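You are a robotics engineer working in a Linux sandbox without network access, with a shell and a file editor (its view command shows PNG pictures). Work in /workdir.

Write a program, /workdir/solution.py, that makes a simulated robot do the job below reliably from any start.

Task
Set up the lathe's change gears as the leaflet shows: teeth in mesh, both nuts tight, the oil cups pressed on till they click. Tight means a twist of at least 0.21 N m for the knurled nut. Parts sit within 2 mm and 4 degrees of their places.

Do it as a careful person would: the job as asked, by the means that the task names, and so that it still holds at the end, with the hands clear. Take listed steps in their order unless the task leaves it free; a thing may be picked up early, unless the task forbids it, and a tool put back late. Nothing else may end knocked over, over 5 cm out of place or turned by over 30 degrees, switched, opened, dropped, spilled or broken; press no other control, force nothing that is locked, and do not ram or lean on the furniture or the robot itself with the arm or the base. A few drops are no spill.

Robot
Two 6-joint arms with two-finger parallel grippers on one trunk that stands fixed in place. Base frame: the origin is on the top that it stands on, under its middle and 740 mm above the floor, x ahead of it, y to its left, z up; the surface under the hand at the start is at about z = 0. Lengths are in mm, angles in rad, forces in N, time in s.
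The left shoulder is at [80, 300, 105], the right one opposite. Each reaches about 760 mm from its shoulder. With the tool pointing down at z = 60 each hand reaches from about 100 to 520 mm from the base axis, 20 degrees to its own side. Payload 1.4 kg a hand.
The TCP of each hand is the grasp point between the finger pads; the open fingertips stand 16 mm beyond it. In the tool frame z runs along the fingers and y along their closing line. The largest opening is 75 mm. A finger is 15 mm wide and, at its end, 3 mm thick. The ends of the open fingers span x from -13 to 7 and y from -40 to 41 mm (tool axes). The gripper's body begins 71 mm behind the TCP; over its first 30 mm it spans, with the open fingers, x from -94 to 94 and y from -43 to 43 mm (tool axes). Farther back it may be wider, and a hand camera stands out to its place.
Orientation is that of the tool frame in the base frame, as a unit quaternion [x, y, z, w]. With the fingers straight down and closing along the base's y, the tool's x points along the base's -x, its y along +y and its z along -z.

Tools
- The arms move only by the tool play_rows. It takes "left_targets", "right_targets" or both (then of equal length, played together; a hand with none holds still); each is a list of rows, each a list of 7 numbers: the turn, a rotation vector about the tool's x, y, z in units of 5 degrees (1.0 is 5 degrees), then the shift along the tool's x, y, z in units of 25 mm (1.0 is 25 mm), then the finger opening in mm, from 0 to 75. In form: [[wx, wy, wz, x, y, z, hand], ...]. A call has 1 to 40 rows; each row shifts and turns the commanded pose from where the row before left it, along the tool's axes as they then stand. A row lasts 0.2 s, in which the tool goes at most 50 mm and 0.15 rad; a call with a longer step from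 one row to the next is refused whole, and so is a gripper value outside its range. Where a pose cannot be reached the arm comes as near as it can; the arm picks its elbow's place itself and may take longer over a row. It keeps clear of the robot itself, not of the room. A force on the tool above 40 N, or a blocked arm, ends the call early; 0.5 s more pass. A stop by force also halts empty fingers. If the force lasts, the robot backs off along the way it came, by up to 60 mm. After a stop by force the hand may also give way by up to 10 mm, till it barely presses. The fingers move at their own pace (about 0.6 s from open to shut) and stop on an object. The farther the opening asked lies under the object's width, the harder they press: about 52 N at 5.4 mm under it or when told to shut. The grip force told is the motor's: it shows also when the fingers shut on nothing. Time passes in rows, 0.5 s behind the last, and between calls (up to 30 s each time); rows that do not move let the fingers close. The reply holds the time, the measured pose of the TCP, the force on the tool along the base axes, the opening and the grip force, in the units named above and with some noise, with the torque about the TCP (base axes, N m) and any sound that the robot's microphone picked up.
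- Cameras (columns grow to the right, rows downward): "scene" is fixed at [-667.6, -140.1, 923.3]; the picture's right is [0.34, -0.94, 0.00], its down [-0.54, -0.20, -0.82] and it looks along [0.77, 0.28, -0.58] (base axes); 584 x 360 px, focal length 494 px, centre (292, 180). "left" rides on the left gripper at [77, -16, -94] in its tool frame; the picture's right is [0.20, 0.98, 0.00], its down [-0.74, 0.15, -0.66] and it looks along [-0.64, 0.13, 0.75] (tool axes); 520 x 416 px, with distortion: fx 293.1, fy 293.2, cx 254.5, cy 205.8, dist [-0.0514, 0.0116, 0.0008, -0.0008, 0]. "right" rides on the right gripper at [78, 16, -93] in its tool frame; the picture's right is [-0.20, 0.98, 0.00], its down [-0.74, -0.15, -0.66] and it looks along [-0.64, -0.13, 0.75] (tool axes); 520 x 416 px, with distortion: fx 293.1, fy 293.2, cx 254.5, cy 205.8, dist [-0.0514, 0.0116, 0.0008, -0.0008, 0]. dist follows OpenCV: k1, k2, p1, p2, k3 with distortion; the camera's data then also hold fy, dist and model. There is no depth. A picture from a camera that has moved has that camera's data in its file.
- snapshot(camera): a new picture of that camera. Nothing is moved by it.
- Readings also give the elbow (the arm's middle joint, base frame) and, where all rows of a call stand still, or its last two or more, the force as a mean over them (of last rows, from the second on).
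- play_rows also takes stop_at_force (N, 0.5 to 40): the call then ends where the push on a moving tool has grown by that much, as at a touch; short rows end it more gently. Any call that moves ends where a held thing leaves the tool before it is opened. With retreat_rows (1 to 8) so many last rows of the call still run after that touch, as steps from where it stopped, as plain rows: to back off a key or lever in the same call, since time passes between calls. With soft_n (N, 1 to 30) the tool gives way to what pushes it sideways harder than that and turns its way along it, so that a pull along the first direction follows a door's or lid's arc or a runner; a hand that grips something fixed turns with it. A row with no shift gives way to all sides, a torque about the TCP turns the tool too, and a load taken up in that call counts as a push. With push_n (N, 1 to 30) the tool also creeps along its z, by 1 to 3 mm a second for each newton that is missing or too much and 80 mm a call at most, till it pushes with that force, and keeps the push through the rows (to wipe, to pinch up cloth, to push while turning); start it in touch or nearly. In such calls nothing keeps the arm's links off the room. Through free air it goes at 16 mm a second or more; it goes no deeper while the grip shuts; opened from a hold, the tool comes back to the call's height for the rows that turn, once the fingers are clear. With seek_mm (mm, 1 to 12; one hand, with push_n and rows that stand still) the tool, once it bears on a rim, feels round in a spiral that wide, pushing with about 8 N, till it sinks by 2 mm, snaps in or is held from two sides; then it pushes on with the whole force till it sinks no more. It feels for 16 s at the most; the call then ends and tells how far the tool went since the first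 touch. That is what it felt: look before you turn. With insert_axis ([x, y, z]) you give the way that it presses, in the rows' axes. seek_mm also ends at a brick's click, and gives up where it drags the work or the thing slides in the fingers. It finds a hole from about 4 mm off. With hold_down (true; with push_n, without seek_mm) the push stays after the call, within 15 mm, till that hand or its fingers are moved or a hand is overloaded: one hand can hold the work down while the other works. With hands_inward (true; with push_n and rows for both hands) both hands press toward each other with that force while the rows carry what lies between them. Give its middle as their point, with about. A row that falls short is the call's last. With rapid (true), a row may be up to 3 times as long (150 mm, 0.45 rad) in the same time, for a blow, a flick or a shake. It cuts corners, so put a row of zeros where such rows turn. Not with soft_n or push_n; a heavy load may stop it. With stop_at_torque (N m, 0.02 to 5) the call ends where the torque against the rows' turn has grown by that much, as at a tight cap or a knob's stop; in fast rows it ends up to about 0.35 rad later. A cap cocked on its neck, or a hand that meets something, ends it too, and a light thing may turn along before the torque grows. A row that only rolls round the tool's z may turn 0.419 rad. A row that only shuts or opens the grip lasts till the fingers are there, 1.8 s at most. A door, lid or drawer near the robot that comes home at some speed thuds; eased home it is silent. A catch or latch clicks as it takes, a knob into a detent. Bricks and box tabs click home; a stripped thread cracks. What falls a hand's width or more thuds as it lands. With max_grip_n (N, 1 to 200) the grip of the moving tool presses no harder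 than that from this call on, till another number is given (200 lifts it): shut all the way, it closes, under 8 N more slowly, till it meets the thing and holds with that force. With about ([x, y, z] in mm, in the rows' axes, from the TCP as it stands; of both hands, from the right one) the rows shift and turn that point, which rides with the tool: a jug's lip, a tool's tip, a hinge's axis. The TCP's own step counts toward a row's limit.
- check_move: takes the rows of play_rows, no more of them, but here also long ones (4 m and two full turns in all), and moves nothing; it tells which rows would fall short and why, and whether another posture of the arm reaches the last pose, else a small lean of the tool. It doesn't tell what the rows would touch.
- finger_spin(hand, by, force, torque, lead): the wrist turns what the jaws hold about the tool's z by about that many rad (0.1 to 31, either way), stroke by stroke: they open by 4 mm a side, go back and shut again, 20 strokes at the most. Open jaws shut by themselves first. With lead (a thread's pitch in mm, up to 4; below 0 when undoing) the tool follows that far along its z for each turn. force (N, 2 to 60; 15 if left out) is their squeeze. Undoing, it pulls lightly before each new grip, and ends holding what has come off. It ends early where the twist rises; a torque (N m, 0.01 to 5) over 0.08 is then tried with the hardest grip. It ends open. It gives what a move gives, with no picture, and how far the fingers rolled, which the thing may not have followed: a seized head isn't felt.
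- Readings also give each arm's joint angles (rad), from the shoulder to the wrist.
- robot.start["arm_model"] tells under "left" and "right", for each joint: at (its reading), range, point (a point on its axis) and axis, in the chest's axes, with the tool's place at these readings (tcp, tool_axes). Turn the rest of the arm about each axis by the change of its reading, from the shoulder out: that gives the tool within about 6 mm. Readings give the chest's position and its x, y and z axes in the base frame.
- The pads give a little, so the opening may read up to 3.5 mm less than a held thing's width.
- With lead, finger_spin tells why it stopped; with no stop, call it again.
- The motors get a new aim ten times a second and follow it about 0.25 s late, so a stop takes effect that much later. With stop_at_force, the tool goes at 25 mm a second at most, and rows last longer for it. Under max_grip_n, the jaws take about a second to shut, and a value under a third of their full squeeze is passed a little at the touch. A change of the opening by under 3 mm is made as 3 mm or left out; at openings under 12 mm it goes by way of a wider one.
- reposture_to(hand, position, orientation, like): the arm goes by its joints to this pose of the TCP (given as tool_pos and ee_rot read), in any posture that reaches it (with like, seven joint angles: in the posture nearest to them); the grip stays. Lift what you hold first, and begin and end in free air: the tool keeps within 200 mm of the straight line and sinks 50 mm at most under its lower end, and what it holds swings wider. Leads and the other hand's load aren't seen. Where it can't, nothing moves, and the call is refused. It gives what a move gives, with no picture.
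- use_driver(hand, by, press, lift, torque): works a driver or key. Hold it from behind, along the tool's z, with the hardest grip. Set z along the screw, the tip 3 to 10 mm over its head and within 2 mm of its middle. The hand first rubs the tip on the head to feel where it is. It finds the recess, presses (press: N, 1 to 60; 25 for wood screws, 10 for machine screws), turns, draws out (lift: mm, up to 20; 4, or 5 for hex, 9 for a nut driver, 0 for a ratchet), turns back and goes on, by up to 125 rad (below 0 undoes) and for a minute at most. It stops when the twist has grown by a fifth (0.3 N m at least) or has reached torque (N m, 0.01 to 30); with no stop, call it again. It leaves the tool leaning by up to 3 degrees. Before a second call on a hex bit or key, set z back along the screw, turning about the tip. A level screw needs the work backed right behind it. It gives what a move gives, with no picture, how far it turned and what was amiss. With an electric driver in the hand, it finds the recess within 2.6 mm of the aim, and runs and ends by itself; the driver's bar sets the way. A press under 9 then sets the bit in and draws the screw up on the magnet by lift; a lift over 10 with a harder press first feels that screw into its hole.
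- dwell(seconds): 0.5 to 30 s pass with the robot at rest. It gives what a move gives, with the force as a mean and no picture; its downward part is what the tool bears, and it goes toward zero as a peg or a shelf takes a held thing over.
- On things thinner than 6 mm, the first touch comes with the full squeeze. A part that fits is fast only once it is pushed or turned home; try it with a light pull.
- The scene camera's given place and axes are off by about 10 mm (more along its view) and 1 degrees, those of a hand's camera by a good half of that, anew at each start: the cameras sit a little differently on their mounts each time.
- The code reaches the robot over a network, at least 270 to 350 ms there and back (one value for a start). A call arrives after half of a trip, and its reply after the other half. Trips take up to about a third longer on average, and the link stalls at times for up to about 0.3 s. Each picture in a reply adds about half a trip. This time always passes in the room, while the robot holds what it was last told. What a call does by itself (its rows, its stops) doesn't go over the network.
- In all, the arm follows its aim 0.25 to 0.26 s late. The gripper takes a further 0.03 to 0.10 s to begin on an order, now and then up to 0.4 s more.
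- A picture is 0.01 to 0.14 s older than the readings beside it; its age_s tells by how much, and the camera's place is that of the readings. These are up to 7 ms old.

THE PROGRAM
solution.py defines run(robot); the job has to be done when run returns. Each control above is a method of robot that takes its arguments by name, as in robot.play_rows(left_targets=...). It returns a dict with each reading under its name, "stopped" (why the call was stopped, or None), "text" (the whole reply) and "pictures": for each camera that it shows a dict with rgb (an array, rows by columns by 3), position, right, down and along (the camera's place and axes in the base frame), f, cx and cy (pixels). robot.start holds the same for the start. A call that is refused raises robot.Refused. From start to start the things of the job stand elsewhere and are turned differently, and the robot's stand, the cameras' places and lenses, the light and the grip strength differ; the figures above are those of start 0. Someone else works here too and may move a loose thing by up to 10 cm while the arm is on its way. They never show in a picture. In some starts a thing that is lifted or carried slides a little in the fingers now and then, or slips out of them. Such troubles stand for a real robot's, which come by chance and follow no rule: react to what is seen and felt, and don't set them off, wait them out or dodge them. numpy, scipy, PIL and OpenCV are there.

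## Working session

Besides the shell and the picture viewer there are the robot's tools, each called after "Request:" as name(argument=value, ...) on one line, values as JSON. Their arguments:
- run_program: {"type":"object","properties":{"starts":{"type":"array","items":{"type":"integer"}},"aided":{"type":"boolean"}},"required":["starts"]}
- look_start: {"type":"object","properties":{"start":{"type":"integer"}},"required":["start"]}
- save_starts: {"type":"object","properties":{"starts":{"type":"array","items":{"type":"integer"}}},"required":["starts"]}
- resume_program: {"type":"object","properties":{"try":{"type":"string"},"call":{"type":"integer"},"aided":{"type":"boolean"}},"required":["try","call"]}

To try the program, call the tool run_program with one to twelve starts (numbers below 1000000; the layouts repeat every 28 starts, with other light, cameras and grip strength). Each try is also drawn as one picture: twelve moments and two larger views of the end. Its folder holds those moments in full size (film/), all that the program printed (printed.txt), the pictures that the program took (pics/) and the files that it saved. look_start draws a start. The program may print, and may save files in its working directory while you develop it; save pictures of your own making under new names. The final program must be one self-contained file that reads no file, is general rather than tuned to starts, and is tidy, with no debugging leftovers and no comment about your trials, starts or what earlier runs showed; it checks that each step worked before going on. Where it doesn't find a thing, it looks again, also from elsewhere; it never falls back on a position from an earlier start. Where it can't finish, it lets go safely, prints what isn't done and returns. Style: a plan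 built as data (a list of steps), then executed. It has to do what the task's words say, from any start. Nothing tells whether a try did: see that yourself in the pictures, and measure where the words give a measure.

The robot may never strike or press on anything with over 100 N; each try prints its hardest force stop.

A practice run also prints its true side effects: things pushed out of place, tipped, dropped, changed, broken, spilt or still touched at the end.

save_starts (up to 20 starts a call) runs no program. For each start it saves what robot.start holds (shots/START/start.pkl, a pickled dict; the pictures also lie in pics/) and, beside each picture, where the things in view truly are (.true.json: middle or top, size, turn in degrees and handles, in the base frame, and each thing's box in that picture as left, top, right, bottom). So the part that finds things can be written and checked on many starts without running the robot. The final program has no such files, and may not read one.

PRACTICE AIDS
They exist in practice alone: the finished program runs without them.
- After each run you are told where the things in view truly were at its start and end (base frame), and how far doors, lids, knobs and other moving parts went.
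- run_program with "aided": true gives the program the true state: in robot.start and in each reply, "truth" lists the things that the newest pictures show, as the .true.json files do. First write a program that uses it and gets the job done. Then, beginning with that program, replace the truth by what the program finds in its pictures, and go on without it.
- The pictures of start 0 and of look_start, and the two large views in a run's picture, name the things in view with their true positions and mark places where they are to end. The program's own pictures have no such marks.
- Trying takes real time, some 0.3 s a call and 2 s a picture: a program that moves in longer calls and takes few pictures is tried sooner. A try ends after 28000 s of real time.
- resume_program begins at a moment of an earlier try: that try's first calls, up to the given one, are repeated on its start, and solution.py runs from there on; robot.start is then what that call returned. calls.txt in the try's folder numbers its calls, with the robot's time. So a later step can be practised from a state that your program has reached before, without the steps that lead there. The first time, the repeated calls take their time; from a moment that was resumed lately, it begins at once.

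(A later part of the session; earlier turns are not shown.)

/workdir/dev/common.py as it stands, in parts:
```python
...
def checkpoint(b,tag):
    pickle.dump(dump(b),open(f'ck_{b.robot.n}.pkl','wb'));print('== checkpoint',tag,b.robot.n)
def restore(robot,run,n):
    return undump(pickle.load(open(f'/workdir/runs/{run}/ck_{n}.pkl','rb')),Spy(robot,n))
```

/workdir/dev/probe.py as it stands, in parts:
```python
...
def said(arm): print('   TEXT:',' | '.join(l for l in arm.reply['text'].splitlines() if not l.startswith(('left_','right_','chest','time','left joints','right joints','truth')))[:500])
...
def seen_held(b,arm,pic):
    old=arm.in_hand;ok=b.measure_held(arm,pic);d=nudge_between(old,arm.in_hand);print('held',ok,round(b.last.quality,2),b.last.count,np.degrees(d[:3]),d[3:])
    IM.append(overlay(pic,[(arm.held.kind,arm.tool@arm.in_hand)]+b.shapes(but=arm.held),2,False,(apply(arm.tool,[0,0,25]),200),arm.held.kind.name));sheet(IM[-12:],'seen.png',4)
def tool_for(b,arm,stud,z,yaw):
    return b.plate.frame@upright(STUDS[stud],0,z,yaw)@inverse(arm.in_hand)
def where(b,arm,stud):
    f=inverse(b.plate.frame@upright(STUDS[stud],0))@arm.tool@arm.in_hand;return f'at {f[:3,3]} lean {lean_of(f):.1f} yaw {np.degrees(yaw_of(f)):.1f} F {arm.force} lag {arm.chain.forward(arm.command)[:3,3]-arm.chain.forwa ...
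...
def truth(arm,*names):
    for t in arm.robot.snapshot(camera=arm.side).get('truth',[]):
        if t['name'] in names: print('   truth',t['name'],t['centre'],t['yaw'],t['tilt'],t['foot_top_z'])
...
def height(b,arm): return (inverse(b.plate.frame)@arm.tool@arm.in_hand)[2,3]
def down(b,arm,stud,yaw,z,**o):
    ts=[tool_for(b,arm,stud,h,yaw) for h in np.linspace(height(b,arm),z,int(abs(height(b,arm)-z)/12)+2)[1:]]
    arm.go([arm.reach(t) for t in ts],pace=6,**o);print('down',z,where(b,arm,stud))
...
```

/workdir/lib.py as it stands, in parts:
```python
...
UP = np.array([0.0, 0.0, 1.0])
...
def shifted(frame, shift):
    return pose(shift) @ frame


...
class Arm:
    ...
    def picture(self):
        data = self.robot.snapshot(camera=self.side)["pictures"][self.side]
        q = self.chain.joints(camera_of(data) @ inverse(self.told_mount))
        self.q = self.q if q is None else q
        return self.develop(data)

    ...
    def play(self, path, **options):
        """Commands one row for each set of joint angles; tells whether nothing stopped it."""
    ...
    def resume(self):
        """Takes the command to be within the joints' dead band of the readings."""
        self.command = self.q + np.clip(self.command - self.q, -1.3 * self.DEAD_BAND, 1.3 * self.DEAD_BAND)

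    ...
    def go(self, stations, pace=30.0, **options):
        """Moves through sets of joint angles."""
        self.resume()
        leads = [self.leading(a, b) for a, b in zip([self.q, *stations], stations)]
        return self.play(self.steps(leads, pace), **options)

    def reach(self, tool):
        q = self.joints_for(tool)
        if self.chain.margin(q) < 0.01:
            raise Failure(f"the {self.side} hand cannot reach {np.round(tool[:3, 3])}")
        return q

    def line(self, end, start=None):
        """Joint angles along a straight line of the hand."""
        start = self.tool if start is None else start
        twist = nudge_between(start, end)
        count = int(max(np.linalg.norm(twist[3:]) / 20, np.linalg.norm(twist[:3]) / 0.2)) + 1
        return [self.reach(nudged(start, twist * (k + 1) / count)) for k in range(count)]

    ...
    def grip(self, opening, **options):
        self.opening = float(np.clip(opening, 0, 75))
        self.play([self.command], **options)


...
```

```bash
cd /workdir && cat src/05_arm.py src/06_bench.py
```

```text
# ---------------------------------------------------------------- one arm

class Failure(Exception):
    """A step did not work."""


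class Arm:
    """An arm with its camera: where it truly is, and how to move it there."""

    DEAD_BAND = np.array([0.005, 0.015, 0.013, 0.013, 0.015, 0.014])
    FINEST = np.array([0.001, 0.002, 0.002, 0.002, 0.003, 0.005])
    PLAY = (0.002, 0.0025, 0.0025, 0.003, 0.003, 0.003)

    def __init__(self, robot, side, belief):
        self.robot, self.side, self.belief = robot, side, belief
        self.chain = Chain(robot.start["arm_model"][side], np.array(robot.start["chest position"]))
        self.offsets, self.play_slot = belief.add([0.03] * 6), belief.add(self.PLAY)
        self.sag, self.load_sag = belief.add([0.003, 0.005, 0.02, 0.02]), belief.add([0.003, 0.004, 0.01, 0.01])
        self.stand, self.wrist = belief.add([0.015] * 3 + [4] * 3), belief.add([0.04] * 3 + [4] * 3)
        self.held, self.in_hand, self.woods = None, np.eye(4), []
        self.read(robot.start)
        self.command, self.opening = self.q.copy(), min(self.gap, 75.0)
        self.told_mount = inverse(self.chain.forward(self.q)) @ camera_of(robot.start["pictures"][side])
        self.mount = self.told_mount

    def read(self, reply):
        told = pose(reply[self.side + "_tool_pos"], Rotation.from_quat(reply[self.side + "_ee_rot"]).as_matrix())
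        q = self.chain.joints(told)
        self.q = np.array(reply[self.side + "_joint angles"])[Chain.MOVING] if q is None else q
        self.gap, self.force = reply[self.side + "_finger_gap"], np.array(reply[self.side + "_wrist_force"])
        self.reply = reply

    # ---- where it truly is

    def torques(self, q):
        """What the arm's own weight and its load put on joints two to five (N m)."""
        tool, points, axes = self.chain.links(q)
        middles = np.array([points[1] + points[2], points[2] + points[3], 2 * points[4], points[5] + tool[:3, 3]]) / 2
        levers = np.cross(np.vstack([middles, tool[:3, 3]])[None] - points[1:5, None], UP * -0.0098)
        moments = np.einsum("jmk,jk->jm", levers, axes[1:5])
        carried = np.array([[1, 1, 0.5, 0.8], [0, 1, 0.5, 0.8], [0, 0, 0.5, 0.8], [0, 0, 0, 0.8]])
        return (moments[:, :4] * carried).sum(1), moments[:, 4] * (self.held.kind.mass if self.held else 0)

    def bend(self, q):
        mean, (own, load) = self.belief.mean, self.torques(q)
        return mean[self.offsets] + np.r_[0, mean[self.sag] * own + mean[self.load_sag] * load, 0]

    def footing(self):
        foot = pose(self.chain.base)
        return twisted(foot, self.belief.mean[self.stand]) @ inverse(foot)

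    def tool_at(self, q):
        return self.footing() @ twisted(self.chain.forward(q + self.bend(q)), self.belief.mean[self.wrist])

    @property
    def tool(self):
        return self.tool_at(self.q + self.belief.mean[self.play_slot])

    def joints_for(self, tool):
        """The readings at which the fingers truly stand at this pose; None if out of reach."""
        flange = inverse(self.footing()) @ tool @ inverse(twisted(np.eye(4), self.belief.mean[self.wrist]))
        bent = self.chain.joints(flange)
        return None if bent is None else bent - self.bend(bent - self.belief.mean[self.offsets])

    def slopes(self, origin):
        """How the hand's pose, taken about a point, changes with each number of the belief."""
        def screws(axes, points):
            return np.vstack([axes.T, np.cross(axes, origin - points).T])

        def body(frame):
            return np.hstack([screws(frame[:3, :3].T, frame[:3, 3]), np.vstack([np.zeros((3, 3)), frame[:3, :3]])])
        _, points, axes = self.chain.links(self.q + self.bend(self.q))
        joints, (own, load) = screws(axes, points), self.torques(self.q)
        slopes = np.zeros((6, len(self.belief.mean)))
        slopes[:, self.offsets] = slopes[:, self.play_slot] = joints
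        slopes[:, self.sag], slopes[:, self.load_sag] = joints[:, 1:5] * own, joints[:, 1:5] * load
        slopes[:, self.stand], slopes[:, self.wrist] = body(pose(self.chain.base)), body(self.tool)
        return slopes

    # ---- its camera

    def picture(self):
        data = self.robot.snapshot(camera=self.side)["pictures"][self.side]
        q = self.chain.joints(camera_of(data) @ inverse(self.told_mount))
        self.q = self.q if q is None else q
        return self.develop(data)

    def develop(self, data):
        picture = Picture(data, self.tool @ self.mount)
        mask_hand(picture, self.tool, self.gap)
        tint = picture.tints[::4, ::4][picture.clear[::4, ::4]]
        wooden = (tint[:, 0] > 0.02) & (tint[:, 0] < 0.3) & (tint[:, 1] < -0.1) & (tint[:, 1] > -0.5)
        if wooden.mean() > 0.2:
            self.woods.append(np.median(tint[wooden], axis=0))
        picture.wood = np.median(self.woods, axis=0) if self.woods else np.array([0.12, -0.24, 4.97])
        return picture

    # ---- moving

    def call(self, control, **arguments):
        self.read(getattr(self.robot, control)(**arguments))
        self.belief.forget(self.play_slot, self.PLAY)
        return self.reply

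    def row(self, twist):
        return [float(value) for value in np.r_[twist[:3] / np.radians(5), twist[3:] / 25, self.opening]]

    def play(self, path, **options):
        """Commands one row for each set of joint angles; tells whether nothing stopped it."""
        for first in range(0, len(path), 40):
            tools = [self.chain.forward(q) for q in [self.command, *path[first:first + 40]]]
            rows = [self.row(twist_between(a, b)) for a, b in zip(tools, tools[1:])]
            self.command = np.array(path[first:first + 40][-1])
            if self.call("play_rows", **{self.side + "_targets": rows}, **options)["stopped"]:
                self.resume()
                return False
        return True

    def resume(self):
        """Takes the command to be within the joints' dead band of the readings."""
        self.command = self.q + np.clip(self.command - self.q, -1.3 * self.DEAD_BAND, 1.3 * self.DEAD_BAND)

    def steps(self, stations, pace=30.0):
        """Rows' worth of joint angles from the command through the stations, at most pace mm each."""
        path = []
        for start, end in zip([self.command, *stations], stations):
            tools = [self.chain.forward(start + (end - start) * share) for share in np.linspace(0, 1, 5)]
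            twists = np.array([twist_between(a, b) for a, b in zip(tools, tools[1:])]) * 4
            count = int(max(np.linalg.norm(twists[:, 3:], axis=1).max() / pace,
                            np.linalg.norm(twists[:, :3], axis=1).max() / min(0.12, pace / 150))) + 1
            path += [start + (end - start) * (k + 1) / count for k in range(count)]
        return path

    def leading(self, start, end):
        """The command that brings the joints from start to end against their friction."""
        return end + np.where(np.abs(end - start) > self.FINEST, np.sign(end - start) * 0.85 * self.DEAD_BAND,
                              np.clip(self.command - self.q, -0.85 * self.DEAD_BAND, 0.85 * self.DEAD_BAND))

    def go(self, stations, pace=30.0, **options):
        """Moves through sets of joint angles."""
        self.resume()
        leads = [self.leading(a, b) for a, b in zip([self.q, *stations], stations)]
        return self.play(self.steps(leads, pace), **options)

    def reach(self, tool):
        q = self.joints_for(tool)
        if self.chain.margin(q) < 0.01:
            raise Failure(f"the {self.side} hand cannot reach {np.round(tool[:3, 3])}")
        return q

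    def line(self, end, start=None):
        """Joint angles along a straight line of the hand."""
        start = self.tool if start is None else start
        twist = nudge_between(start, end)
        count = int(max(np.linalg.norm(twist[3:]) / 20, np.linalg.norm(twist[:3]) / 0.2)) + 1
        return [self.reach(nudged(start, twist * (k + 1) / count)) for k in range(count)]

    def settle(self, tool, within=1.0, tries=6):
        """Nudges the hand until it stands at a pose; returns what is left, in mm."""
        for attempt in range(tries + 1):
            miss = nudge_between(self.tool_at(self.q), tool)
            left = np.linalg.norm(miss * [30, 30, 15, 1, 1, 0.5])
            if left < within * (1 + 0.1 * attempt) or attempt == tries:
                return left
            self.go([self.reach(tool)], pace=5.0)

    def grip(self, opening, **options):
        self.opening = float(np.clip(opening, 0, 75))
        self.play([self.command], **options)


# ---------------------------------------------------------------- the bench and what is seen on it

class Bench:
    """The arms and the things, kept up to date from pictures."""

    FIT_NOISE = spread_of(0.002, 0.002, 0.15, 0.25)

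    def __init__(self, robot):
        self.robot, self.belief = robot, Belief()
        self.arms = [Arm(robot, side, self.belief) for side in ("left", "right")]
        self.plate, self.loose, self.fitted = None, [], []

    def shapes(self, but=None):
        """Kind and frame of every known thing."""
        shapes = [(thing.kind, thing.frame) for thing in [self.plate, *self.loose] if thing not in (None, but)]
        shapes += [(kind, self.plate.frame @ place) for kind, place in self.fitted]
        return shapes + [(arm.held.kind, arm.tool @ arm.in_hand) for arm in self.arms if arm.held not in (None, but)]

    def in_front(self, picture, thing, frame):
        """The other things that may hide some of this one."""
        def off_sight(kind, other):
            way = frame[:3, 3] - picture.eye
            share = np.clip((other[:3, 3] - picture.eye) @ way / (way @ way), 0, 1)
            return np.linalg.norm(other[:3, 3] - picture.eye - share * way) - kind.radius - kind.height
        return [shape for shape in self.shapes(but=thing) if off_sight(*shape) < thing.kind.radius]

    def measure(self, arm, picture, thing):
        """Looks for a thing where it is expected, and learns from it. Tells whether it was there."""
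        kind, expected = thing.kind, thing.frame
        slopes = -arm.slopes(expected[:3, 3])
        slopes[:, thing.slot] = np.eye(6)
        spread = slopes @ self.belief.spread @ slopes.T + self.FIT_NOISE
        doubt, frame = np.sqrt(np.trace(spread[3:, 3:])), expected
        if doubt > 3:
            for reach in (min(2.5 * doubt, 40), 5):
                score, frame = match(picture, kind, frame, reach)
            if score < 0.25:
                return False
        reaches = (14, 10, 7, 5, 3, 2, 2) if kind.slab and doubt > 3 else (5, 3, 2, 2)
        fit = fit_thing(picture, kind, frame, spread, reaches, self.in_front(picture, thing, frame))
        self.last = fit
        if fit.quality < 0.5 or fit.count < 15:
            return False
        self.belief.learn(slopes, self.FIT_NOISE, fit.information,
                          fit.information @ nudge_between(expected, fit.frame) + fit.pull)
        picture.camera = arm.tool @ arm.mount
        return True

    def measure_held(self, arm, picture):
        """Finds how the held thing sits between the fingers."""
        tool = arm.tool
        into_tool = inverse(tool)

        def shows(points):
            between = before_fingers(apply(into_tool, points), arm.mount[:3, 3], arm.gap)
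            return picture.shows(points) | (between & picture.frames(points))
        pinch = tool @ pose((0, 0, 10))
        frame = tool @ arm.in_hand
        lever = adjoint(shifted(pinch, -frame[:3, 3]))
        spread = lever @ np.diag(np.square([0.015, 0.04, 0.015, 2, 0.4, 1.5])) @ lever.T
        fit = fit_thing(picture, arm.held.kind, frame, spread, (6, 4, 3, 2, 2), shows=shows)
        self.last = fit
        if fit.quality > 0.5:
            arm.in_hand = into_tool @ fit.frame
        return fit.quality > 0.5


def grasp_pose(kind, frame, heading, tilt):
    """The tool's pose with the fingertips on either side of a standing thing."""
    axes = hand_axes(heading, tilt)
    position = frame[:3, 3] - axes @ [4.5 * tilt, 0, 12]
    position[2] = frame[2, 3] + kind.grip[1] + 16 * np.cos(tilt) + 7 * abs(np.sin(tilt))
    return pose(position, axes)
```

```bash
cd /workdir && cat dev/common.py dev/probe.py dev/t1.py build.py
```

```text
import pickle,time
np.set_printoptions(suppress=True,precision=1,linewidth=200)
NAMES={'gear plate':PLATE,'flanged bushing':BUSHING,'small steel gear':STEEL,'large iron gear':IRON,'small brass gear':BRASS,'large fiber gear':FIBER,'spacer':SPACER,'tie bar':BAR,'thick washer':WASHER,'knurled nut':NUT,'oil cup':CUP}
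def overlay(pic,items,sc=2,teeth=True,crop=None,text=''):
    im=cv2.resize(pic.rgb[:,:,::-1],None,fx=sc,fy=sc,interpolation=cv2.INTER_CUBIC)
    for kind,fr in items:
        P,D=outline(kind,apply(inverse(fr),pic.eye),teeth);P=apply(fr,P);ok=pic.shows(P)&~hides(kind,fr,P,pic.eye,-.1)
        for k2,f2 in items:
            if f2 is not fr: ok&=~hides(k2,f2,P,pic.eye,.3)
        for u in pic.project(P[ok]): cv2.circle(im,tuple(np.round((u+.5)*sc-.5).astype(int).tolist()),1,(0,255,0),-1)
    if crop is not None:
        u=np.clip(np.round(pic.project(crop[0])[0]*sc).astype(int),crop[1],np.array(im.shape[1::-1])-crop[1]);im=im[u[1]-crop[1]:u[1]+crop[1],u[0]-crop[1]:u[0]+crop[1]]
    im=np.ascontiguousarray(im[::-1,::-1]);cv2.putText(im,text,(4,16),0,.5,(0,255,255),1);return im
def sheet(ims,path,cols):
    ims=list(ims)+[ims[0]*0]*(-len(ims)%cols);cv2.imwrite(path,np.vstack([np.hstack(ims[k:k+cols]) for k in range(0,len(ims),cols)]))
class Spy:
    def __init__(s,robot,n=0): s.r=robot;s.n=n;s.start=robot.start;s.Refused=robot.Refused;s.log=[]
    def __getattr__(s,name):
        def f(**k):
            s.n+=1;r=getattr(s.r,name)(**k)
            s.log.append((name,k,{a:({c:{x:y for x,y in p.items() if x!='rgb'} for c,p in b.items()} if a=='pictures' else b) for a,b in r.items()}));return r
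        return f
def dump(o):
    def conv(x,seen):
        if id(x) in seen: return seen[id(x)]
        if isinstance(x,Spy): return ('@robot',)
        if isinstance(x,Kind): return ('@kind',x.name)
        if type(x).__name__ in globals() and hasattr(x,'__dict__') and not isinstance(x,(Picture,Rotation)):
            d={'@class':type(x).__name__};seen[id(x)]=d;d.update({k:conv(v,seen) for k,v in x.__dict__.items()});return d
        if isinstance(x,Picture): return None
        if isinstance(x,list): return [conv(v,seen) for v in x]
        if isinstance(x,tuple): return tuple(conv(v,seen) for v in x)
        if isinstance(x,dict): return {k:conv(v,seen) for k,v in x.items() if k not in('pictures','arm_model')}
        return x
    return conv(o,{})
def undump(o,robot):
    KN={v.name:v for v in globals().values() if isinstance(v,Kind)}
    def conv(x,seen):
        if id(x) in seen: return seen[id(x)]
        if isinstance(x,tuple) and len(x) and isinstance(x[0],str) and x[0]=='@robot': return robot
        if isinstance(x,tuple) and len(x) and isinstance(x[0],str) and x[0]=='@kind': return KN[x[1]]
        if isinstance(x,dict) and '@class' in x:
            y=object.__new__(globals()[x['@class']]);seen[id(x)]=y;y.__dict__.update({k:conv(v,seen) for k,v in x.items() if k!='@class'});return y
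        if isinstance(x,list): return [conv(v,seen) for v in x]
        if isinstance(x,tuple): return tuple(conv(v,seen) for v in x)
        if isinstance(x,dict): return {k:conv(v,seen) for k,v in x.items()}
        return x
    return conv(o,{})
def checkpoint(b,tag):
    pickle.dump(dump(b),open(f'ck_{b.robot.n}.pkl','wb'));print('== checkpoint',tag,b.robot.n)
def restore(robot,run,n):
    return undump(pickle.load(open(f'/workdir/runs/{run}/ck_{n}.pkl','rb')),Spy(robot,n))
IM=[]
def az(arm,p): d=p[:2]-arm.chain.base[:2];return np.arctan2(d[1],d[0])
def travel(arm,tool,clear=165):
    t0=arm.tool;st=[]
    def up(t):
        for tilt in np.arange(0,.8,.05):
            u=pose((t[0,3],t[1,3],max(clear,t[2,3])),t[:3,:3]@turn([0,-tilt,0]))
            if arm.chain.margin(arm.joints_for(u))>.05: return u
        return t
    a,b=up(t0),up(tool)
    def vert(t,u):
        o=[]
        for z in np.linspace(t[2,3],u[2,3],int((u[2,3]-t[2,3])/20)+2)[1:-1]:
            for tilt in np.arange(0,.8,.05):
                q=arm.joints_for(pose((t[0,3],t[1,3],z),t[:3,:3]@turn([0,-tilt,0])))
                if arm.chain.margin(q)>.05: o.append(q);break
        return o
    arm.go(vert(t0,a)+[arm.reach(a),arm.reach(b)]+vert(tool,b)[::-1]+[arm.reach(tool)])
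def setup(robot,side='left'):
    b=Bench(Spy(robot));arm=b.arms[side=='right']
    arm.mount,q=find_mount(Picture(robot.start['pictures'][side],arm.told_mount),arm.gap)
    for t in pickle.load(open('/workdir/allt.pkl','rb'))[LAYOUT].values():
        if t['name'] in NAMES:
            th=Thing(b.belief,NAMES[t['name']],upright(*t['centre'][:2],15 if t['name'] in('tie bar','thick washer') else 0,np.radians(t['yaw'])))
            if th.kind is PLATE: b.plate=th;b.belief.forget(th.slot,[.003,.003,.01,.5,.5,.3])
            else: b.loose.append(th)
    p=b.plate.frame[:3,3];h=az(arm,p)
    for dh,t,back,z in((0,.25,60,165),(.7,.3,20,150),(-.7,.3,20,150),(0,.05,10,135)):
        d=np.array([np.cos(h+dh),np.sin(h+dh),0]);travel(arm,pose(p-d*back+UP*z,hand_axes(h+dh,t)),150)
        pic=arm.picture();print('plate',b.measure(arm,pic,b.plate),round(b.last.quality,2))
    return b,arm
def show(arm,tag):
    print(f'{tag:10s} n={arm.robot.n} t={arm.reply["time"]} gap {arm.gap} F {arm.force} lag',(arm.chain.forward(arm.command)[:3,3]-arm.chain.forward(arm.q)[:3,3]),arm.reply['stopped'])
def said(arm): print('   TEXT:',' | '.join(l for l in arm.reply['text'].splitlines() if not l.startswith(('left_','right_','chest','time','left joints','right joints','truth')))[:500])
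def pick(b,arm,th,tilt=.22,heading=None):
    h=az(arm,th.frame[:3,3]) if heading is None else heading;k=th.kind
    arm.opening=min(75,k.grip[0]+24)
    hov=lambda:shifted(grasp_pose(k,th.frame,h,tilt),UP*(k.height-k.grip[1]+25))
    travel(arm,hov())
    for i in range(2):
        th.put(th.frame);pic=arm.picture();ok=b.measure(arm,pic,th);print('see',k.name,ok,round(b.last.quality,2),th.frame[:3,3]-th.anchor[:3,3])
        if np.linalg.norm(th.frame[:3,3]-th.anchor[:3,3])<8: break
        arm.go(arm.line(hov()))
    g=grasp_pose(k,th.frame,h,tilt);arm.go(arm.line(shifted(g,UP*4)),pace=15);print('settle',round(arm.settle(g,1.2),2))
    arm.grip(0);show(arm,'gripped')
    arm.held=th;b.loose.remove(th);ih=inverse(arm.tool)@th.frame
    ih[1,3]-=apply(ih,UP*(k.grip[1]+5))[1];arm.in_hand=ih
    arm.go(arm.line(shifted(arm.tool,UP*30)),pace=15);show(arm,'lifted')
def seen_held(b,arm,pic):
    old=arm.in_hand;ok=b.measure_held(arm,pic);d=nudge_between(old,arm.in_hand);print('held',ok,round(b.last.quality,2),b.last.count,np.degrees(d[:3]),d[3:])
    IM.append(overlay(pic,[(arm.held.kind,arm.tool@arm.in_hand)]+b.shapes(but=arm.held),2,False,(apply(arm.tool,[0,0,25]),200),arm.held.kind.name));sheet(IM[-12:],'seen.png',4)
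def tool_for(b,arm,stud,z,yaw):
    return b.plate.frame@upright(STUDS[stud],0,z,yaw)@inverse(arm.in_hand)
def where(b,arm,stud):
    f=inverse(b.plate.frame@upright(STUDS[stud],0))@arm.tool@arm.in_hand;return f'at {f[:3,3]} lean {lean_of(f):.1f} yaw {np.degrees(yaw_of(f)):.1f} F {arm.force} lag {arm.chain.forward(arm.command)[:3,3]-arm.chain.forward(arm.q)[:3,3]} {arm.reply["stopped"]}'
def hover(b,arm,stud,heading=None,yaw=None):
    top=91.5 if stud=='B' and arm.held.kind is not BAR else 105.7
    if yaw is None:
        h=az(arm,apply(b.plate.frame,[STUDS[stud],0,0])) if heading is None else heading
        t=tool_for(b,arm,stud,0,0);yaw=wrap(h-np.arctan2(t[1,1],t[0,1])+np.pi/2)
    travel(arm,tool_for(b,arm,stud,max(top,100)+10,yaw),175 if arm.held.kind is BUSHING else 160)
    pic=arm.picture();seen_held(b,arm,pic);print('plate',b.measure(arm,pic,b.plate),round(b.last.quality,2),b.last.count)
    print('settle',round(arm.settle(tool_for(b,arm,stud,top+4,yaw),.8),2),where(b,arm,stud));return yaw
def release(b,arm,stud,z):
    k=arm.held.kind;arm.resume();arm.grip(k.grip[0]+14);b.fitted.append((k,upright(STUDS[stud],0,z)));arm.held=None
    t=arm.tool;arm.go(arm.line(shifted(t,UP*max(10,128-t[2,3]))),pace=15)
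def truth(arm,*names):
    for t in arm.robot.snapshot(camera=arm.side).get('truth',[]):
        if t['name'] in names: print('   truth',t['name'],t['centre'],t['yaw'],t['tilt'],t['foot_top_z'])
def nearest(b,arm,kind): return min((t for t in b.loose if t.kind is kind),key=lambda t:np.linalg.norm(t.frame[:2,3]-arm.chain.base[:2]))
def relocate(b,arm,th):
    tr=[t for t in arm.robot.snapshot(camera=arm.side).get('truth',[])+arm.robot.snapshot(camera='scene').get('truth',[]) if NAMES.get(t['name']) is th.kind and t['centre'][2]<30]
    if not tr: return False
    t=min(tr,key=lambda t:np.linalg.norm(th.frame[:2,3]-t['centre'][:2]));print('relocated',t['centre'],t['tilt'])
    th.put(upright(*t['centre'][:2],th.frame[2,3],np.radians(t['yaw'])));return True
def pick(b,arm,th,tilt=.22,heading=None):
    k=th.kind;arm.opening=min(75,k.grip[0]+24);tilt0=tilt
    for i in range(4):
        h=az(arm,th.frame[:3,3]) if heading is None else heading()
        while arm.chain.margin(arm.joints_for(shifted(grasp_pose(k,th.frame,h,tilt),UP*(k.height-k.grip[1]+25))))<.05 and tilt<1.15: tilt+=.03
        travel(arm,shifted(grasp_pose(k,th.frame,h,tilt),UP*(k.height-k.grip[1]+25)),135)
        th.put(th.frame);pic=arm.picture();ok=b.measure(arm,pic,th);print('see',k.name,ok,round(b.last.quality,2),th.frame[:3,3]-th.anchor[:3,3],'tilt',round(tilt,2))
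        IM.append(overlay(pic,b.shapes(),2,False,(th.frame[:3,3],200),k.name));sheet(IM[-12:],'seen.png',4)
        if not ok: relocate(b,arm,th)
        elif np.linalg.norm(th.frame[:3,3]-th.anchor[:3,3])<8: break
    h=h if heading is None else heading()
    g=grasp_pose(k,th.frame,h,tilt);arm.go(arm.line(shifted(g,UP*4)),pace=15);print('settle',round(arm.settle(g,1.2),2))
    arm.grip(0);show(arm,'gripped')
    if arm.gap<k.grip[0]-4:
        arm.grip(k.grip[0]+24);relocate(b,arm,th);return pick(b,arm,th,tilt0,heading)
    arm.held=th;b.loose.remove(th);ih=inverse(arm.tool)@th.frame
    ih[1,3]-=apply(ih,UP*(k.grip[1]+5))[1];arm.in_hand=ih
    arm.go(arm.line(shifted(arm.tool,UP*25)),pace=15);show(arm,'lifted')
def height(b,arm): return (inverse(b.plate.frame)@arm.tool@arm.in_hand)[2,3]
def down(b,arm,stud,yaw,z,**o):
    ts=[tool_for(b,arm,stud,h,yaw) for h in np.linspace(height(b,arm),z,int(abs(height(b,arm)-z)/12)+2)[1:]]
    arm.go([arm.reach(t) for t in ts],pace=6,**o);print('down',z,where(b,arm,stud))
def seek(b,arm,stud,push=10,mm=3):
    arm.call('play_rows',**{arm.side+'_targets':[arm.row(np.zeros(6))]*3},push_n=push,seek_mm=mm,insert_axis=[float(x) for x in -arm.tool[2,:3]]);said(arm);arm.resume();print('seek',arm.reply['time'],where(b,arm,stud))
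def alive(arm):
    if arm.gap<arm.held.kind.grip[0]-4: said(arm);raise Failure('lost '+str(arm.reply['stopped']))
def run(robot):
    print(list(robot.start))
    b=restore(robot,'010_start1',47);arm=b.arms[0]
    for kind,stud,z in ((BUSHING,'C',18.7),(STEEL,'A',21.7),(IRON,'B',21.7),(SPACER,'C',21.7),(SPACER,'A',45.7),(BRASS,'B',45.7)):
        checkpoint(b,'before '+kind.name+stud)
        pick(b,arm,nearest(b,arm,kind));yaw=hover(b,arm,stud);checkpoint(b,'over '+stud);alive(arm)
        for zz in (78,60,40,z-6) if z<30 else (78,60,z-6):
            down(b,arm,stud,yaw,zz)
            if height(b,arm)>max(zz+8,z+2): seek(b,arm,stud)
            if height(b,arm)>max(zz+8,z+2): checkpoint(b,'stuck');return
        release(b,arm,stud,z);truth(arm,*[n for n in NAMES if NAMES[n] is kind])
    checkpoint(b,'end')
import glob,sys
parts=sorted(glob.glob('/workdir/src/*.py'))
text=''.join(open(p).read() for p in parts)
open('/workdir/lib.py','w').write(text)
open('/workdir/solution.py','w').write(text+''.join('\n\n'+open(p).read() for p in sys.argv[1:]))
print(len(text.splitlines()),'lines')
```

```bash
cd /workdir && cat runs/011_start1/printed.txt | tail -30; tail -12 runs/011_start1/calls.txt | cut -c1-200
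cat > dev/t2.py <<'EOF'
def run(robot):
    b=restore(robot,'011_start1',102);arm=b.arms[0]
    print(where(b,arm,'A'));truth(arm,'small steel gear','flanged bushing','gear plate')
    arm.resume();arm.play([arm.command]*2);print(where(b,arm,'A'));truth(arm,'small steel gear')
    for n in (20,8,3):
        arm.grip(0,max_grip_n=n);said(arm);print(n,arm.gap,arm.reply['left_grasp_force'],where(b,arm,'A'));truth(arm,'small steel gear')
    arm.grip(34);said(arm);truth(arm,'small steel gear')
    arm.grip(44);said(arm);truth(arm,'small steel gear')
EOF
python build.py dev/common.py dev/probe.py dev/t2.py
```

```text
see bushing True 0.6 [ 0.3  1.5 -0. ] tilt 1.03
settle 3.09
gripped    n=71 t=109.8 gap 16.8 F [-4.8 -0.5  5.3] lag [ -1.7  -0.4 -11.5] None
lifted     n=72 t=111.5 gap 16.8 F [-12.9   1.4  -0.6] lag [ 2.9 -2.  16. ] None
held True 0.6 52 [ 0.1 -1.5 -0. ] [0.9 0.1 1.8]
plate False 0.6 52
settle 2.29 at [ -0.8  -2.4 107.8] lean 0.6 yaw 123.8 F [-1.6  1.5 -0.9] lag [ 0.2 -1.4  3. ] None
== checkpoint over C 80
down 78 at [ 0.   1.1 76.5] lean 1.1 yaw 123.9 F [-0.3  0.5  2.5] lag [-1.7  1.7 -5.3] None
down 60 at [ 0.6  2.  56.4] lean 0.7 yaw 123.8 F [0.5 1.  1.7] lag [-1.9  2.9 -3. ] None
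down 40 at [-0.4  1.8 42.1] lean 0.3 yaw 124.1 F [-6.6  3.8  7.8] lag [-1.8  2.6 -8.6] None
down 12.7 at [ 0.   2.4 18.1] lean 0.4 yaw 123.9 F [-12.3   7.4  13.4] lag [ -2.6   3.6 -11.7] None
   truth flanged bushing [333.0, 106.0, 44.0] -8.0 0 [18.0, 69.0]
   truth flanged bushing [378.0, 150.0, 44.0] 52.0 0 [18.0, 69.0]
   truth flanged bushing [423.0, 194.0, 44.0] -140.0 0 [18.0, 69.0]
== checkpoint before steel gearA 87
see steel gear True 0.78 [-1.9 -0.2 -0. ] tilt 0.22
settle 0.64
gripped    n=92 t=146.7 gap 29.0 F [-0.6 -1.2  2.9] lag [-1.5 -1.5 -3.8] None
lifted     n=93 t=148.2 gap 29.0 F [ 0.3 -0.1 -3.7] lag [ 3.6  0.7 18.4] None
held True 0.63 52 [-0.1 -0.9  0. ] [-0.3 -0.1  0.8]
plate True 0.75 139
settle 1.03 at [ -0.8  -0.8 110.7] lean 0.5 yaw -78.5 F [-4.   0.6 -2.9] lag [-0.  -1.6 -2.7] None
== checkpoint over A 98
down 78 at [ 0.1 -1.5 76. ] lean 0.7 yaw -78.6 F [ 2.2 -1.4 -0.5] lag [ 0.7 -1.6 -5.4] None
down 60 at [ 0.3 -1.2 63.9] lean 0.2 yaw -78.6 F [ 3.9 -2.   6.2] lag [ 0.4 -1.4 -9.4] None
down 40 at [ 0.4 -0.9 62.1] lean 1.5 yaw -78.6 F [ 1.1 -0.8 14.5] lag [  0.5  -1.3 -29.4] None
   TEXT: the left tool went since the first touch: [0.1, -0.1, -0.4]
seek 179.9 at [ 2.1  0.6 61.7] lean 2.4 yaw -78.1 F [-2.4  1.9 10.1] lag [ -0.6   0.4 -11.2] None
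== checkpoint stuck 102
91 145.2 s play_rows
92 146.7 s play_rows
93 148.2 s play_rows
94 152.2 s play_rows
95 152.6 s snapshot
96 154.6 s play_rows
97 155.7 s play_rows
98 157.0 s play_rows
99 159.4 s play_rows
100 161.2 s play_rows
101 162.9 s play_rows
102 179.9 s play_rows
823 lines
```

Request:
resume_program(try="runs/011_start1", call=102, aided=true)

```text
start 1: the program ran to its end; ended at 192 s after 13 calls; force stops 0; side effects: cg pinion is still touched; picture: runs/012_start1/film.png
truly, at the start (base frame, mm): gear plate middle [373.0, 145.0, 53.0], turned -136.0 degrees; flanged bushing middle [698.0, 240.0, 26.0], turned 18.0 degrees; flanged bushing middle [488.0, 394.0, 26.0], turned 90.0 degrees; flanged bushing middle [332.0, 235.0, 26.0], turned -139.0 degrees; small steel gear middle [380.0, 431.0, 12.0], turned -176.0 degrees; large iron gear middle [218.0, 14.0, 14.0], turned -133.0 degrees; small brass gear middle [524.0, 455.0, 12.0], turned -97.0 degrees; large fiber gear middle [576.0, 257.0, 12.0], turned 66.0 degrees; spacer middle [160.0, -152.0, 12.0], turned -51.0 degrees; spacer middle [268.0, -72.0, 12.0], turned 105.0 degrees; tie bar middle [479.0, 115.0, 19.0], turned -135.0 degrees; knurled nut middle [268.0, 287.0, 7.0], turned -116.0 degrees; knurled nut middle [116.0, 201.0, 7.0], turned 177.0 degrees; oil cup middle [433.0, 311.0, 9.0], turned 85.0 degrees; oil cup middle [280.0, 176.0, 9.0], turned -20.0 degrees; oil cup middle [185.0, 191.0, 9.0], turned -174.0 degrees
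truly, at the end (base frame, mm): gear plate middle [373.0, 145.0, 53.0], turned -136.0 degrees; flanged bushing middle [333.0, 106.0, 44.0], turned -10.0 degrees; flanged bushing middle [378.0, 150.0, 44.0], turned 52.0 degrees; flanged bushing middle [424.0, 194.0, 44.0], turned -140.0 degrees; small steel gear middle [423.0, 194.0, 71.0], turned 141.0 degrees; large iron gear middle [218.0, 14.0, 14.0], turned -133.0 degrees; small brass gear middle [524.0, 455.0, 12.0], turned -97.0 degrees; large fiber gear middle [584.0, 256.0, 12.0], turned 66.0 degrees; spacer middle [160.0, -152.0, 12.0], turned -51.0 degrees; spacer middle [268.0, -72.0, 12.0], turned 105.0 degrees; tie bar middle [479.0, 115.0, 19.0], turned -135.0 degrees; thick washer middle [391.0, 26.0, 17.0], turned -135.0 degrees; thick washer middle [350.0, -11.0, 17.0], turned -127.0 degrees; knurled nut middle [268.0, 287.0, 7.0], turned -116.0 degrees; knurled nut middle [116.0, 201.0, 7.0], turned 177.0 degrees; oil cup middle [433.0, 311.0, 9.0], turned 85.0 degrees
at [ 2.1  0.6 61.7] lean 2.4 yaw -78.1 F [-2.4  1.9 10.1] lag [ -0.6   0.4 -11.2] None
   truth gear plate [373.0, 145.0, 53.0] -136.0 0 [0.0, 106.0]
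   truth flanged bushing [333.0, 106.0, 44.0] -10.0 0 [18.0, 69.0]
   truth flanged bushing [378.0, 150.0, 44.0] 52.0 0 [18.0, 69.0]
   truth flanged bushing [424.0, 194.0, 44.0] -140.0 0 [18.0, 69.0]
   truth small steel gear [423.0, 194.0, 72.0] 142.0 4 [58.0, 86.0]
at [ 1.3  1.9 60.9] lean 2.8 yaw -78.1 F [-0.7  1.7  9.6] lag [ -1.9   0.7 -10.3] None
   truth small steel gear [423.0, 194.0, 72.0] 142.0 4 [58.0, 86.0]
   TEXT: 
20 29.3 21.8 at [ 1.2  1.8 60.9] lean 2.8 yaw -78.1 F [-1.6  1.9  9.6] lag [ -1.9   0.6 -10.3] None
   truth small steel gear [423.0, 194.0, 72.0] 142.0 4 [58.0, 86.0]
   TEXT: 
8 29.5 11.4 at [ 1.3  1.9 60.7] lean 2.8 yaw -78.2 F [-0.4  0.4  7.9] lag [ -1.9   0.7 -10.1] None
   truth small steel gear [423.0, 194.0, 72.0] 142.0 4 [58.0, 86.0]
   TEXT: 
3 29.5 6.0 at [ 1.   2.4 57.1] lean 2.4 yaw -78.2 F [-2.6  1.4  7.3] lag [-2.6  0.9 -6.5] None
   truth small steel gear [423.0, 194.0, 71.0] 141.0 4 [57.0, 85.0]
   TEXT: 
   truth small steel gear [423.0, 194.0, 71.0] 141.0 4 [57.0, 86.0]
   TEXT: 
   truth small steel gear [423.0, 194.0, 71.0] 141.0 4 [57.0, 85.0]
```

```bash
cd /workdir && cat > dev/t2.py <<'EOF'
def full(arm,name):
    for t in arm.robot.snapshot(camera=arm.side).get('truth',[]):
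        if t['name']==name: print(t)
def run(robot):
    b=restore(robot,'011_start1',98);arm=b.arms[0];yaw=np.radians(-78.5)
    full(arm,'small steel gear')
    for z in (90,76,72,69,66,63,60,56,52,46,40):
        down(b,arm,'A',yaw,z);truth(arm,'small steel gear')
        if height(b,arm)>z+7: break
    checkpoint(b,'x')
    pic=arm.picture();seen_held(b,arm,pic);print(where(b,arm,'A'))
EOF
python build.py dev/common.py dev/probe.py dev/t2.py
```

```text
823 lines
```

Request:
resume_program(try="runs/011_start1", call=98, aided=true)

```text
start 1: the program ran to its end; ended at 173 s after 18 calls; force stops 0; side effects: cg pinion is still touched; picture: runs/013_start1/film.png
truly, at the start (base frame, mm): gear plate middle [373.0, 145.0, 53.0], turned -136.0 degrees; flanged bushing middle [698.0, 240.0, 26.0], turned 18.0 degrees; flanged bushing middle [488.0, 394.0, 26.0], turned 90.0 degrees; flanged bushing middle [332.0, 235.0, 26.0], turned -139.0 degrees; small steel gear middle [380.0, 431.0, 12.0], turned -176.0 degrees; large iron gear middle [218.0, 14.0, 14.0], turned -133.0 degrees; small brass gear middle [524.0, 455.0, 12.0], turned -97.0 degrees; large fiber gear middle [576.0, 257.0, 12.0], turned 66.0 degrees; spacer middle [160.0, -152.0, 12.0], turned -51.0 degrees; spacer middle [268.0, -72.0, 12.0], turned 105.0 degrees; tie bar middle [479.0, 115.0, 19.0], turned -135.0 degrees; knurled nut middle [268.0, 287.0, 7.0], turned -116.0 degrees; knurled nut middle [116.0, 201.0, 7.0], turned 177.0 degrees; oil cup middle [433.0, 311.0, 9.0], turned 85.0 degrees; oil cup middle [280.0, 176.0, 9.0], turned -20.0 degrees; oil cup middle [185.0, 191.0, 9.0], turned -174.0 degrees
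truly, at the end (base frame, mm): gear plate middle [373.0, 145.0, 53.0], turned -136.0 degrees; flanged bushing middle [333.0, 106.0, 44.0], turned -9.0 degrees; flanged bushing middle [378.0, 150.0, 44.0], turned 52.0 degrees; flanged bushing middle [423.0, 194.0, 44.0], turned -140.0 degrees; small steel gear middle [424.0, 194.0, 75.0], turned 145.0 degrees; large iron gear middle [218.0, 14.0, 14.0], turned -133.0 degrees; small brass gear middle [524.0, 455.0, 12.0], turned -97.0 degrees; large fiber gear middle [584.0, 256.0, 12.0], turned 66.0 degrees; spacer middle [160.0, -152.0, 12.0], turned -51.0 degrees; spacer middle [268.0, -72.0, 12.0], turned 105.0 degrees; tie bar middle [479.0, 115.0, 19.0], turned -135.0 degrees; thick washer middle [391.0, 26.0, 17.0], turned -135.0 degrees; thick washer middle [350.0, -11.0, 17.0], turned -127.0 degrees; knurled nut middle [268.0, 287.0, 7.0], turned -116.0 degrees; knurled nut middle [116.0, 201.0, 7.0], turned 177.0 degrees; oil cup middle [433.0, 311.0, 9.0], turned 85.0 degrees
{'name': 'small steel gear', 'centre': [423.0, 195.0, 121.0], 'size': [50.0, 49.0, 24.0], 'yaw': 145.0, 'tilt': 1, 'foot_top_z': [108.0, 133.0]}
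down 90 at [ 0.2 -2.4 90.6] lean 0.8 yaw -78.6 F [ 3.8 -1.3  0.1] lag [ 1.3 -2.1  1.2] None
   truth small steel gear [423.0, 195.0, 100.0] 145.0 2 [87.0, 113.0]
down 76 at [-0.5  1.5 74.1] lean 0.2 yaw -78.7 F [ 4.3 -1.4  0.2] lag [-1.6 -0.1  3.7] None
   truth small steel gear [425.0, 193.0, 84.0] 145.0 1 [71.0, 96.0]
down 72 at [-0.7  0.8 69.6] lean 0.1 yaw -78.7 F [ 4.6 -1.9  0.8] lag [-1.3 -0.8  4.2] None
   truth small steel gear [424.0, 194.0, 79.0] 145.0 2 [66.0, 92.0]
down 69 at [-0.9  0.8 69. ] lean 0.1 yaw -78.7 F [ 5.3 -2.   2.2] lag [-1.5 -1.   1.8] None
   truth small steel gear [424.0, 194.0, 78.0] 145.0 2 [66.0, 91.0]
down 66 at [-0.9  0.8 68.7] lean 0.3 yaw -78.6 F [ 5.4 -2.3  3.5] lag [-1.3 -1.  -0.9] None
   truth small steel gear [424.0, 194.0, 78.0] 145.0 1 [66.0, 91.0]
down 63 at [-0.6  0.9 68.1] lean 0.4 yaw -78.6 F [ 5.1 -1.3  7.6] lag [ -1.5  -0.8 -12.5] None
   truth small steel gear [424.0, 194.0, 78.0] 145.0 1 [66.0, 91.0]
down 60 at [-0.5  0.9 65.4] lean 0.7 yaw -78.6 F [ 2.6 -1.3  9.4] lag [ -1.3  -0.6 -12.7] None
   truth small steel gear [424.0, 194.0, 76.0] 145.0 1 [63.0, 88.0]
down 56 at [-0.6  0.9 64.3] lean 0.9 yaw -78.6 F [ 3.3 -1.4 10.6] lag [ -1.4  -0.8 -15.6] None
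   truth small steel gear [424.0, 194.0, 75.0] 145.0 1 [63.0, 87.0]
== checkpoint x 115
held True 0.57 53 [ 0.   3.1 -0. ] [2.6 0.  0.5]
at [ 1.  -0.7 63.2] lean 2.2 yaw -78.6 F [ 3.3 -1.4 10.6] lag [ -1.4  -0.1 -15.5] None
```

```bash
cd /workdir && cat > dev/t2.py <<'EOF'
def run(robot):
    b=restore(robot,'011_start1',98);arm=b.arms[0];yaw=np.radians(-78.5)
    for z in (90,76,72):
        down(b,arm,'A',yaw,z)
    truth(arm,'small steel gear')
    arm.resume();arm.grip(36);said(arm);truth(arm,'small steel gear');truth(arm,'small steel gear')
    arm.grip(60);arm.go(arm.line(shifted(arm.tool,UP*20)));pic=arm.picture();cv2.imwrite('a.png',cv2.resize(pic.rgb[::-1,::-1,::-1],None,fx=2,fy=2,interpolation=cv2.INTER_CUBIC))
EOF
python build.py dev/common.py dev/probe.py dev/t2.py
```

```text
823 lines
```

Request:
resume_program(try="runs/011_start1", call=98, aided=true)

```text
start 1: the program ran to its end; ended at 168 s after 10 calls; force stops 0; side effects: none; picture: runs/014_start1/film.png
truly, at the start (base frame, mm): gear plate middle [373.0, 145.0, 53.0], turned -136.0 degrees; flanged bushing middle [698.0, 240.0, 26.0], turned 18.0 degrees; flanged bushing middle [488.0, 394.0, 26.0], turned 90.0 degrees; flanged bushing middle [332.0, 235.0, 26.0], turned -139.0 degrees; small steel gear middle [380.0, 431.0, 12.0], turned -176.0 degrees; large iron gear middle [218.0, 14.0, 14.0], turned -133.0 degrees; small brass gear middle [524.0, 455.0, 12.0], turned -97.0 degrees; large fiber gear middle [576.0, 257.0, 12.0], turned 66.0 degrees; spacer middle [160.0, -152.0, 12.0], turned -51.0 degrees; spacer middle [268.0, -72.0, 12.0], turned 105.0 degrees; tie bar middle [479.0, 115.0, 19.0], turned -135.0 degrees; knurled nut middle [268.0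, 287.0, 7.0], turned -116.0 degrees; knurled nut middle [116.0, 201.0, 7.0], turned 177.0 degrees; oil cup middle [433.0, 311.0, 9.0], turned 85.0 degrees; oil cup middle [280.0, 176.0, 9.0], turned -20.0 degrees; oil cup middle [185.0, 191.0, 9.0], turned -174.0 degrees
truly, at the end (base frame, mm): gear plate middle [373.0, 145.0, 53.0], turned -136.0 degrees; flanged bushing middle [333.0, 106.0, 44.0], turned -9.0 degrees; flanged bushing middle [378.0, 150.0, 44.0], turned 52.0 degrees; flanged bushing middle [423.0, 194.0, 44.0], turned -140.0 degrees; small steel gear middle [424.0, 194.0, 75.0], turned 145.0 degrees; large iron gear middle [218.0, 14.0, 14.0], turned -133.0 degrees; small brass gear middle [524.0, 455.0, 12.0], turned -97.0 degrees; large fiber gear middle [584.0, 256.0, 12.0], turned 66.0 degrees; spacer middle [160.0, -152.0, 12.0], turned -51.0 degrees; spacer middle [268.0, -72.0, 12.0], turned 105.0 degrees; tie bar middle [479.0, 115.0, 19.0], turned -135.0 degrees; thick washer middle [391.0, 26.0, 17.0], turned -135.0 degrees; thick washer middle [350.0, -11.0, 17.0], turned -127.0 degrees; knurled nut middle [268.0, 287.0, 7.0], turned -116.0 degrees; knurled nut middle [116.0, 201.0, 7.0], turned 177.0 degrees; oil cup middle [433.0, 311.0, 9.0], turned 85.0 degrees
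down 90 at [ 0.2 -2.2 90.2] lean 0.7 yaw -78.6 F [ 4.1 -1.1  0.2] lag [ 1.2 -2.   1.6] None
down 76 at [-1.1  0.3 75. ] lean 0.5 yaw -78.7 F [ 4.4 -2.1  0.1] lag [-1.2 -1.2  2.8] None
down 72 at [-1.2  0.5 71.4] lean 0.5 yaw -78.7 F [ 5.2 -2.2  0.3] lag [-1.4 -1.2  2.4] None
   truth small steel gear [425.0, 194.0, 81.0] 145.0 2 [68.0, 93.0]
   TEXT: 
   truth small steel gear [424.0, 194.0, 75.0] 145.0 7 [59.0, 92.0]
   truth small steel gear [424.0, 194.0, 75.0] 145.0 7 [59.0, 92.0]
```

View /workdir/runs/014_start1/a.png

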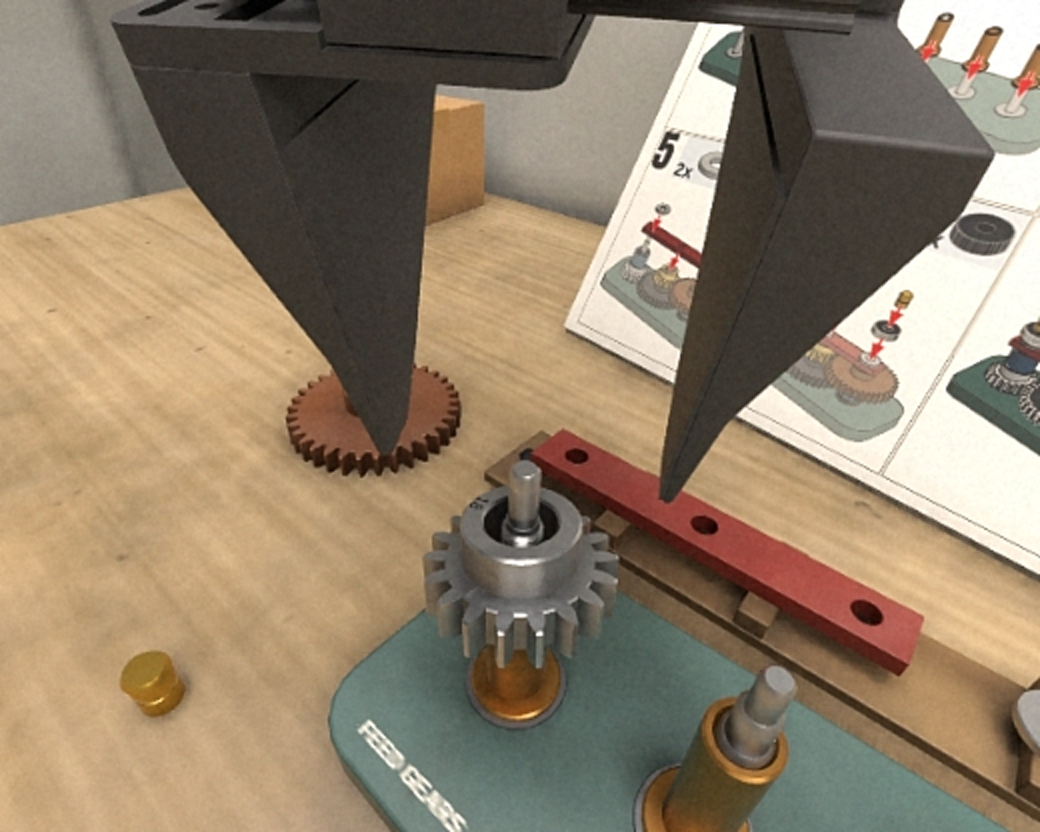

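```bash
cd /workdir && cat > dev/t2.py <<'EOF'
def twist_down(b,arm,stud,yaw,z0,z1,amp=.12,rate=1.5,off=(0,0),half=2):
    n=int((z0-z1)/rate);ts=[]
    for k in range(1,n+1):
        ph=(k/half+.5)%2;a=amp*2*(min(ph,2-ph)-.5)
        ts.append(shifted(tool_for(b,arm,stud,z0+(z1-z0)*k/n,yaw+a),[*off,0]))
    arm.resume();arm.play([arm.reach(t) for t in ts]);print('twist',z1,where(b,arm,stud))
def run(robot):
    b=restore(robot,'011_start1',98);arm=b.arms[0];yaw=np.radians(-78.5)
    down(b,arm,'A',yaw,80)
    for off in ((0,0),(1.5,0),(-1.5,0),(0,1.5),(0,-1.5)):
        print('OFF',off)
        for z0,z1 in ((78,66),(66,54),(54,42)):
            twist_down(b,arm,'A',yaw,z0,z1,off=off);truth(arm,'small steel gear')
            if height(b,arm)>z1+12: print('STUCK');return
        twist_down(b,arm,'A',yaw,45,90,rate=-3);truth(arm,'small steel gear','flanged bushing')
        pic=arm.picture();seen_held(b,arm,pic)
EOF
python build.py dev/common.py dev/probe.py dev/t2.py
```

```text
823 lines
```

Request:
resume_program(try="runs/011_start1", call=98, aided=true)

```text
start 1: the program ran to its end; ended at 166 s after 5 calls; force stops 0; side effects: cg pinion is still touched; picture: runs/015_start1/film.png
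truly, at the start (base frame, mm): gear plate middle [373.0, 145.0, 53.0], turned -136.0 degrees; flanged bushing middle [698.0, 240.0, 26.0], turned 18.0 degrees; flanged bushing middle [488.0, 394.0, 26.0], turned 90.0 degrees; flanged bushing middle [332.0, 235.0, 26.0], turned -139.0 degrees; small steel gear middle [380.0, 431.0, 12.0], turned -176.0 degrees; large iron gear middle [218.0, 14.0, 14.0], turned -133.0 degrees; small brass gear middle [524.0, 455.0, 12.0], turned -97.0 degrees; large fiber gear middle [576.0, 257.0, 12.0], turned 66.0 degrees; spacer middle [160.0, -152.0, 12.0], turned -51.0 degrees; spacer middle [268.0, -72.0, 12.0], turned 105.0 degrees; tie bar middle [479.0, 115.0, 19.0], turned -135.0 degrees; knurled nut middle [268.0, 287.0, 7.0], turned -116.0 degrees; knurled nut middle [116.0, 201.0, 7.0], turned 177.0 degrees; oil cup middle [433.0, 311.0, 9.0], turned 85.0 degrees; oil cup middle [280.0, 176.0, 9.0], turned -20.0 degrees; oil cup middle [185.0, 191.0, 9.0], turned -174.0 degrees
truly, at the end (base frame, mm): gear plate middle [373.0, 145.0, 53.0], turned -136.0 degrees; flanged bushing middle [333.0, 106.0, 44.0], turned -9.0 degrees; flanged bushing middle [378.0, 150.0, 44.0], turned 52.0 degrees; flanged bushing middle [424.0, 194.0, 44.0], turned -139.0 degrees; small steel gear middle [424.0, 194.0, 77.0], turned 144.0 degrees; large iron gear middle [218.0, 14.0, 14.0], turned -133.0 degrees; small brass gear middle [524.0, 455.0, 12.0], turned -97.0 degrees; large fiber gear middle [584.0, 256.0, 12.0], turned 66.0 degrees; spacer middle [160.0, -152.0, 12.0], turned -51.0 degrees; spacer middle [268.0, -72.0, 12.0], turned 105.0 degrees; tie bar middle [479.0, 115.0, 19.0], turned -135.0 degrees; thick washer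 middle [391.0, 26.0, 17.0], turned -135.0 degrees; thick washer middle [350.0, -11.0, 17.0], turned -127.0 degrees; knurled nut middle [268.0, 287.0, 7.0], turned -116.0 degrees; knurled nut middle [116.0, 201.0, 7.0], turned 177.0 degrees; oil cup middle [433.0, 311.0, 9.0], turned 85.0 degrees
down 80 at [-0.  -0.8 78.1] lean 0.4 yaw -78.7 F [ 1.3 -0.5  0. ] lag [ 0.2 -1.3 -5.5] None
OFF (0, 0)
twist 66 at [-0.7  0.  68.5] lean 0.4 yaw -80.1 F [ 1.2 -0.6  0.6] lag [-0.6 -0.3 -2.5] None
   truth small steel gear [424.0, 194.0, 78.0] 144.0 2 [66.0, 91.0]
twist 54 at [-1.   0.7 67.1] lean 0.8 yaw -79.7 F [ 3.7 -1.5  6.5] lag [ -0.8  -0.2 -13. ] None
   truth small steel gear [424.0, 194.0, 77.0] 144.0 1 [65.0, 90.0]
STUCK
```

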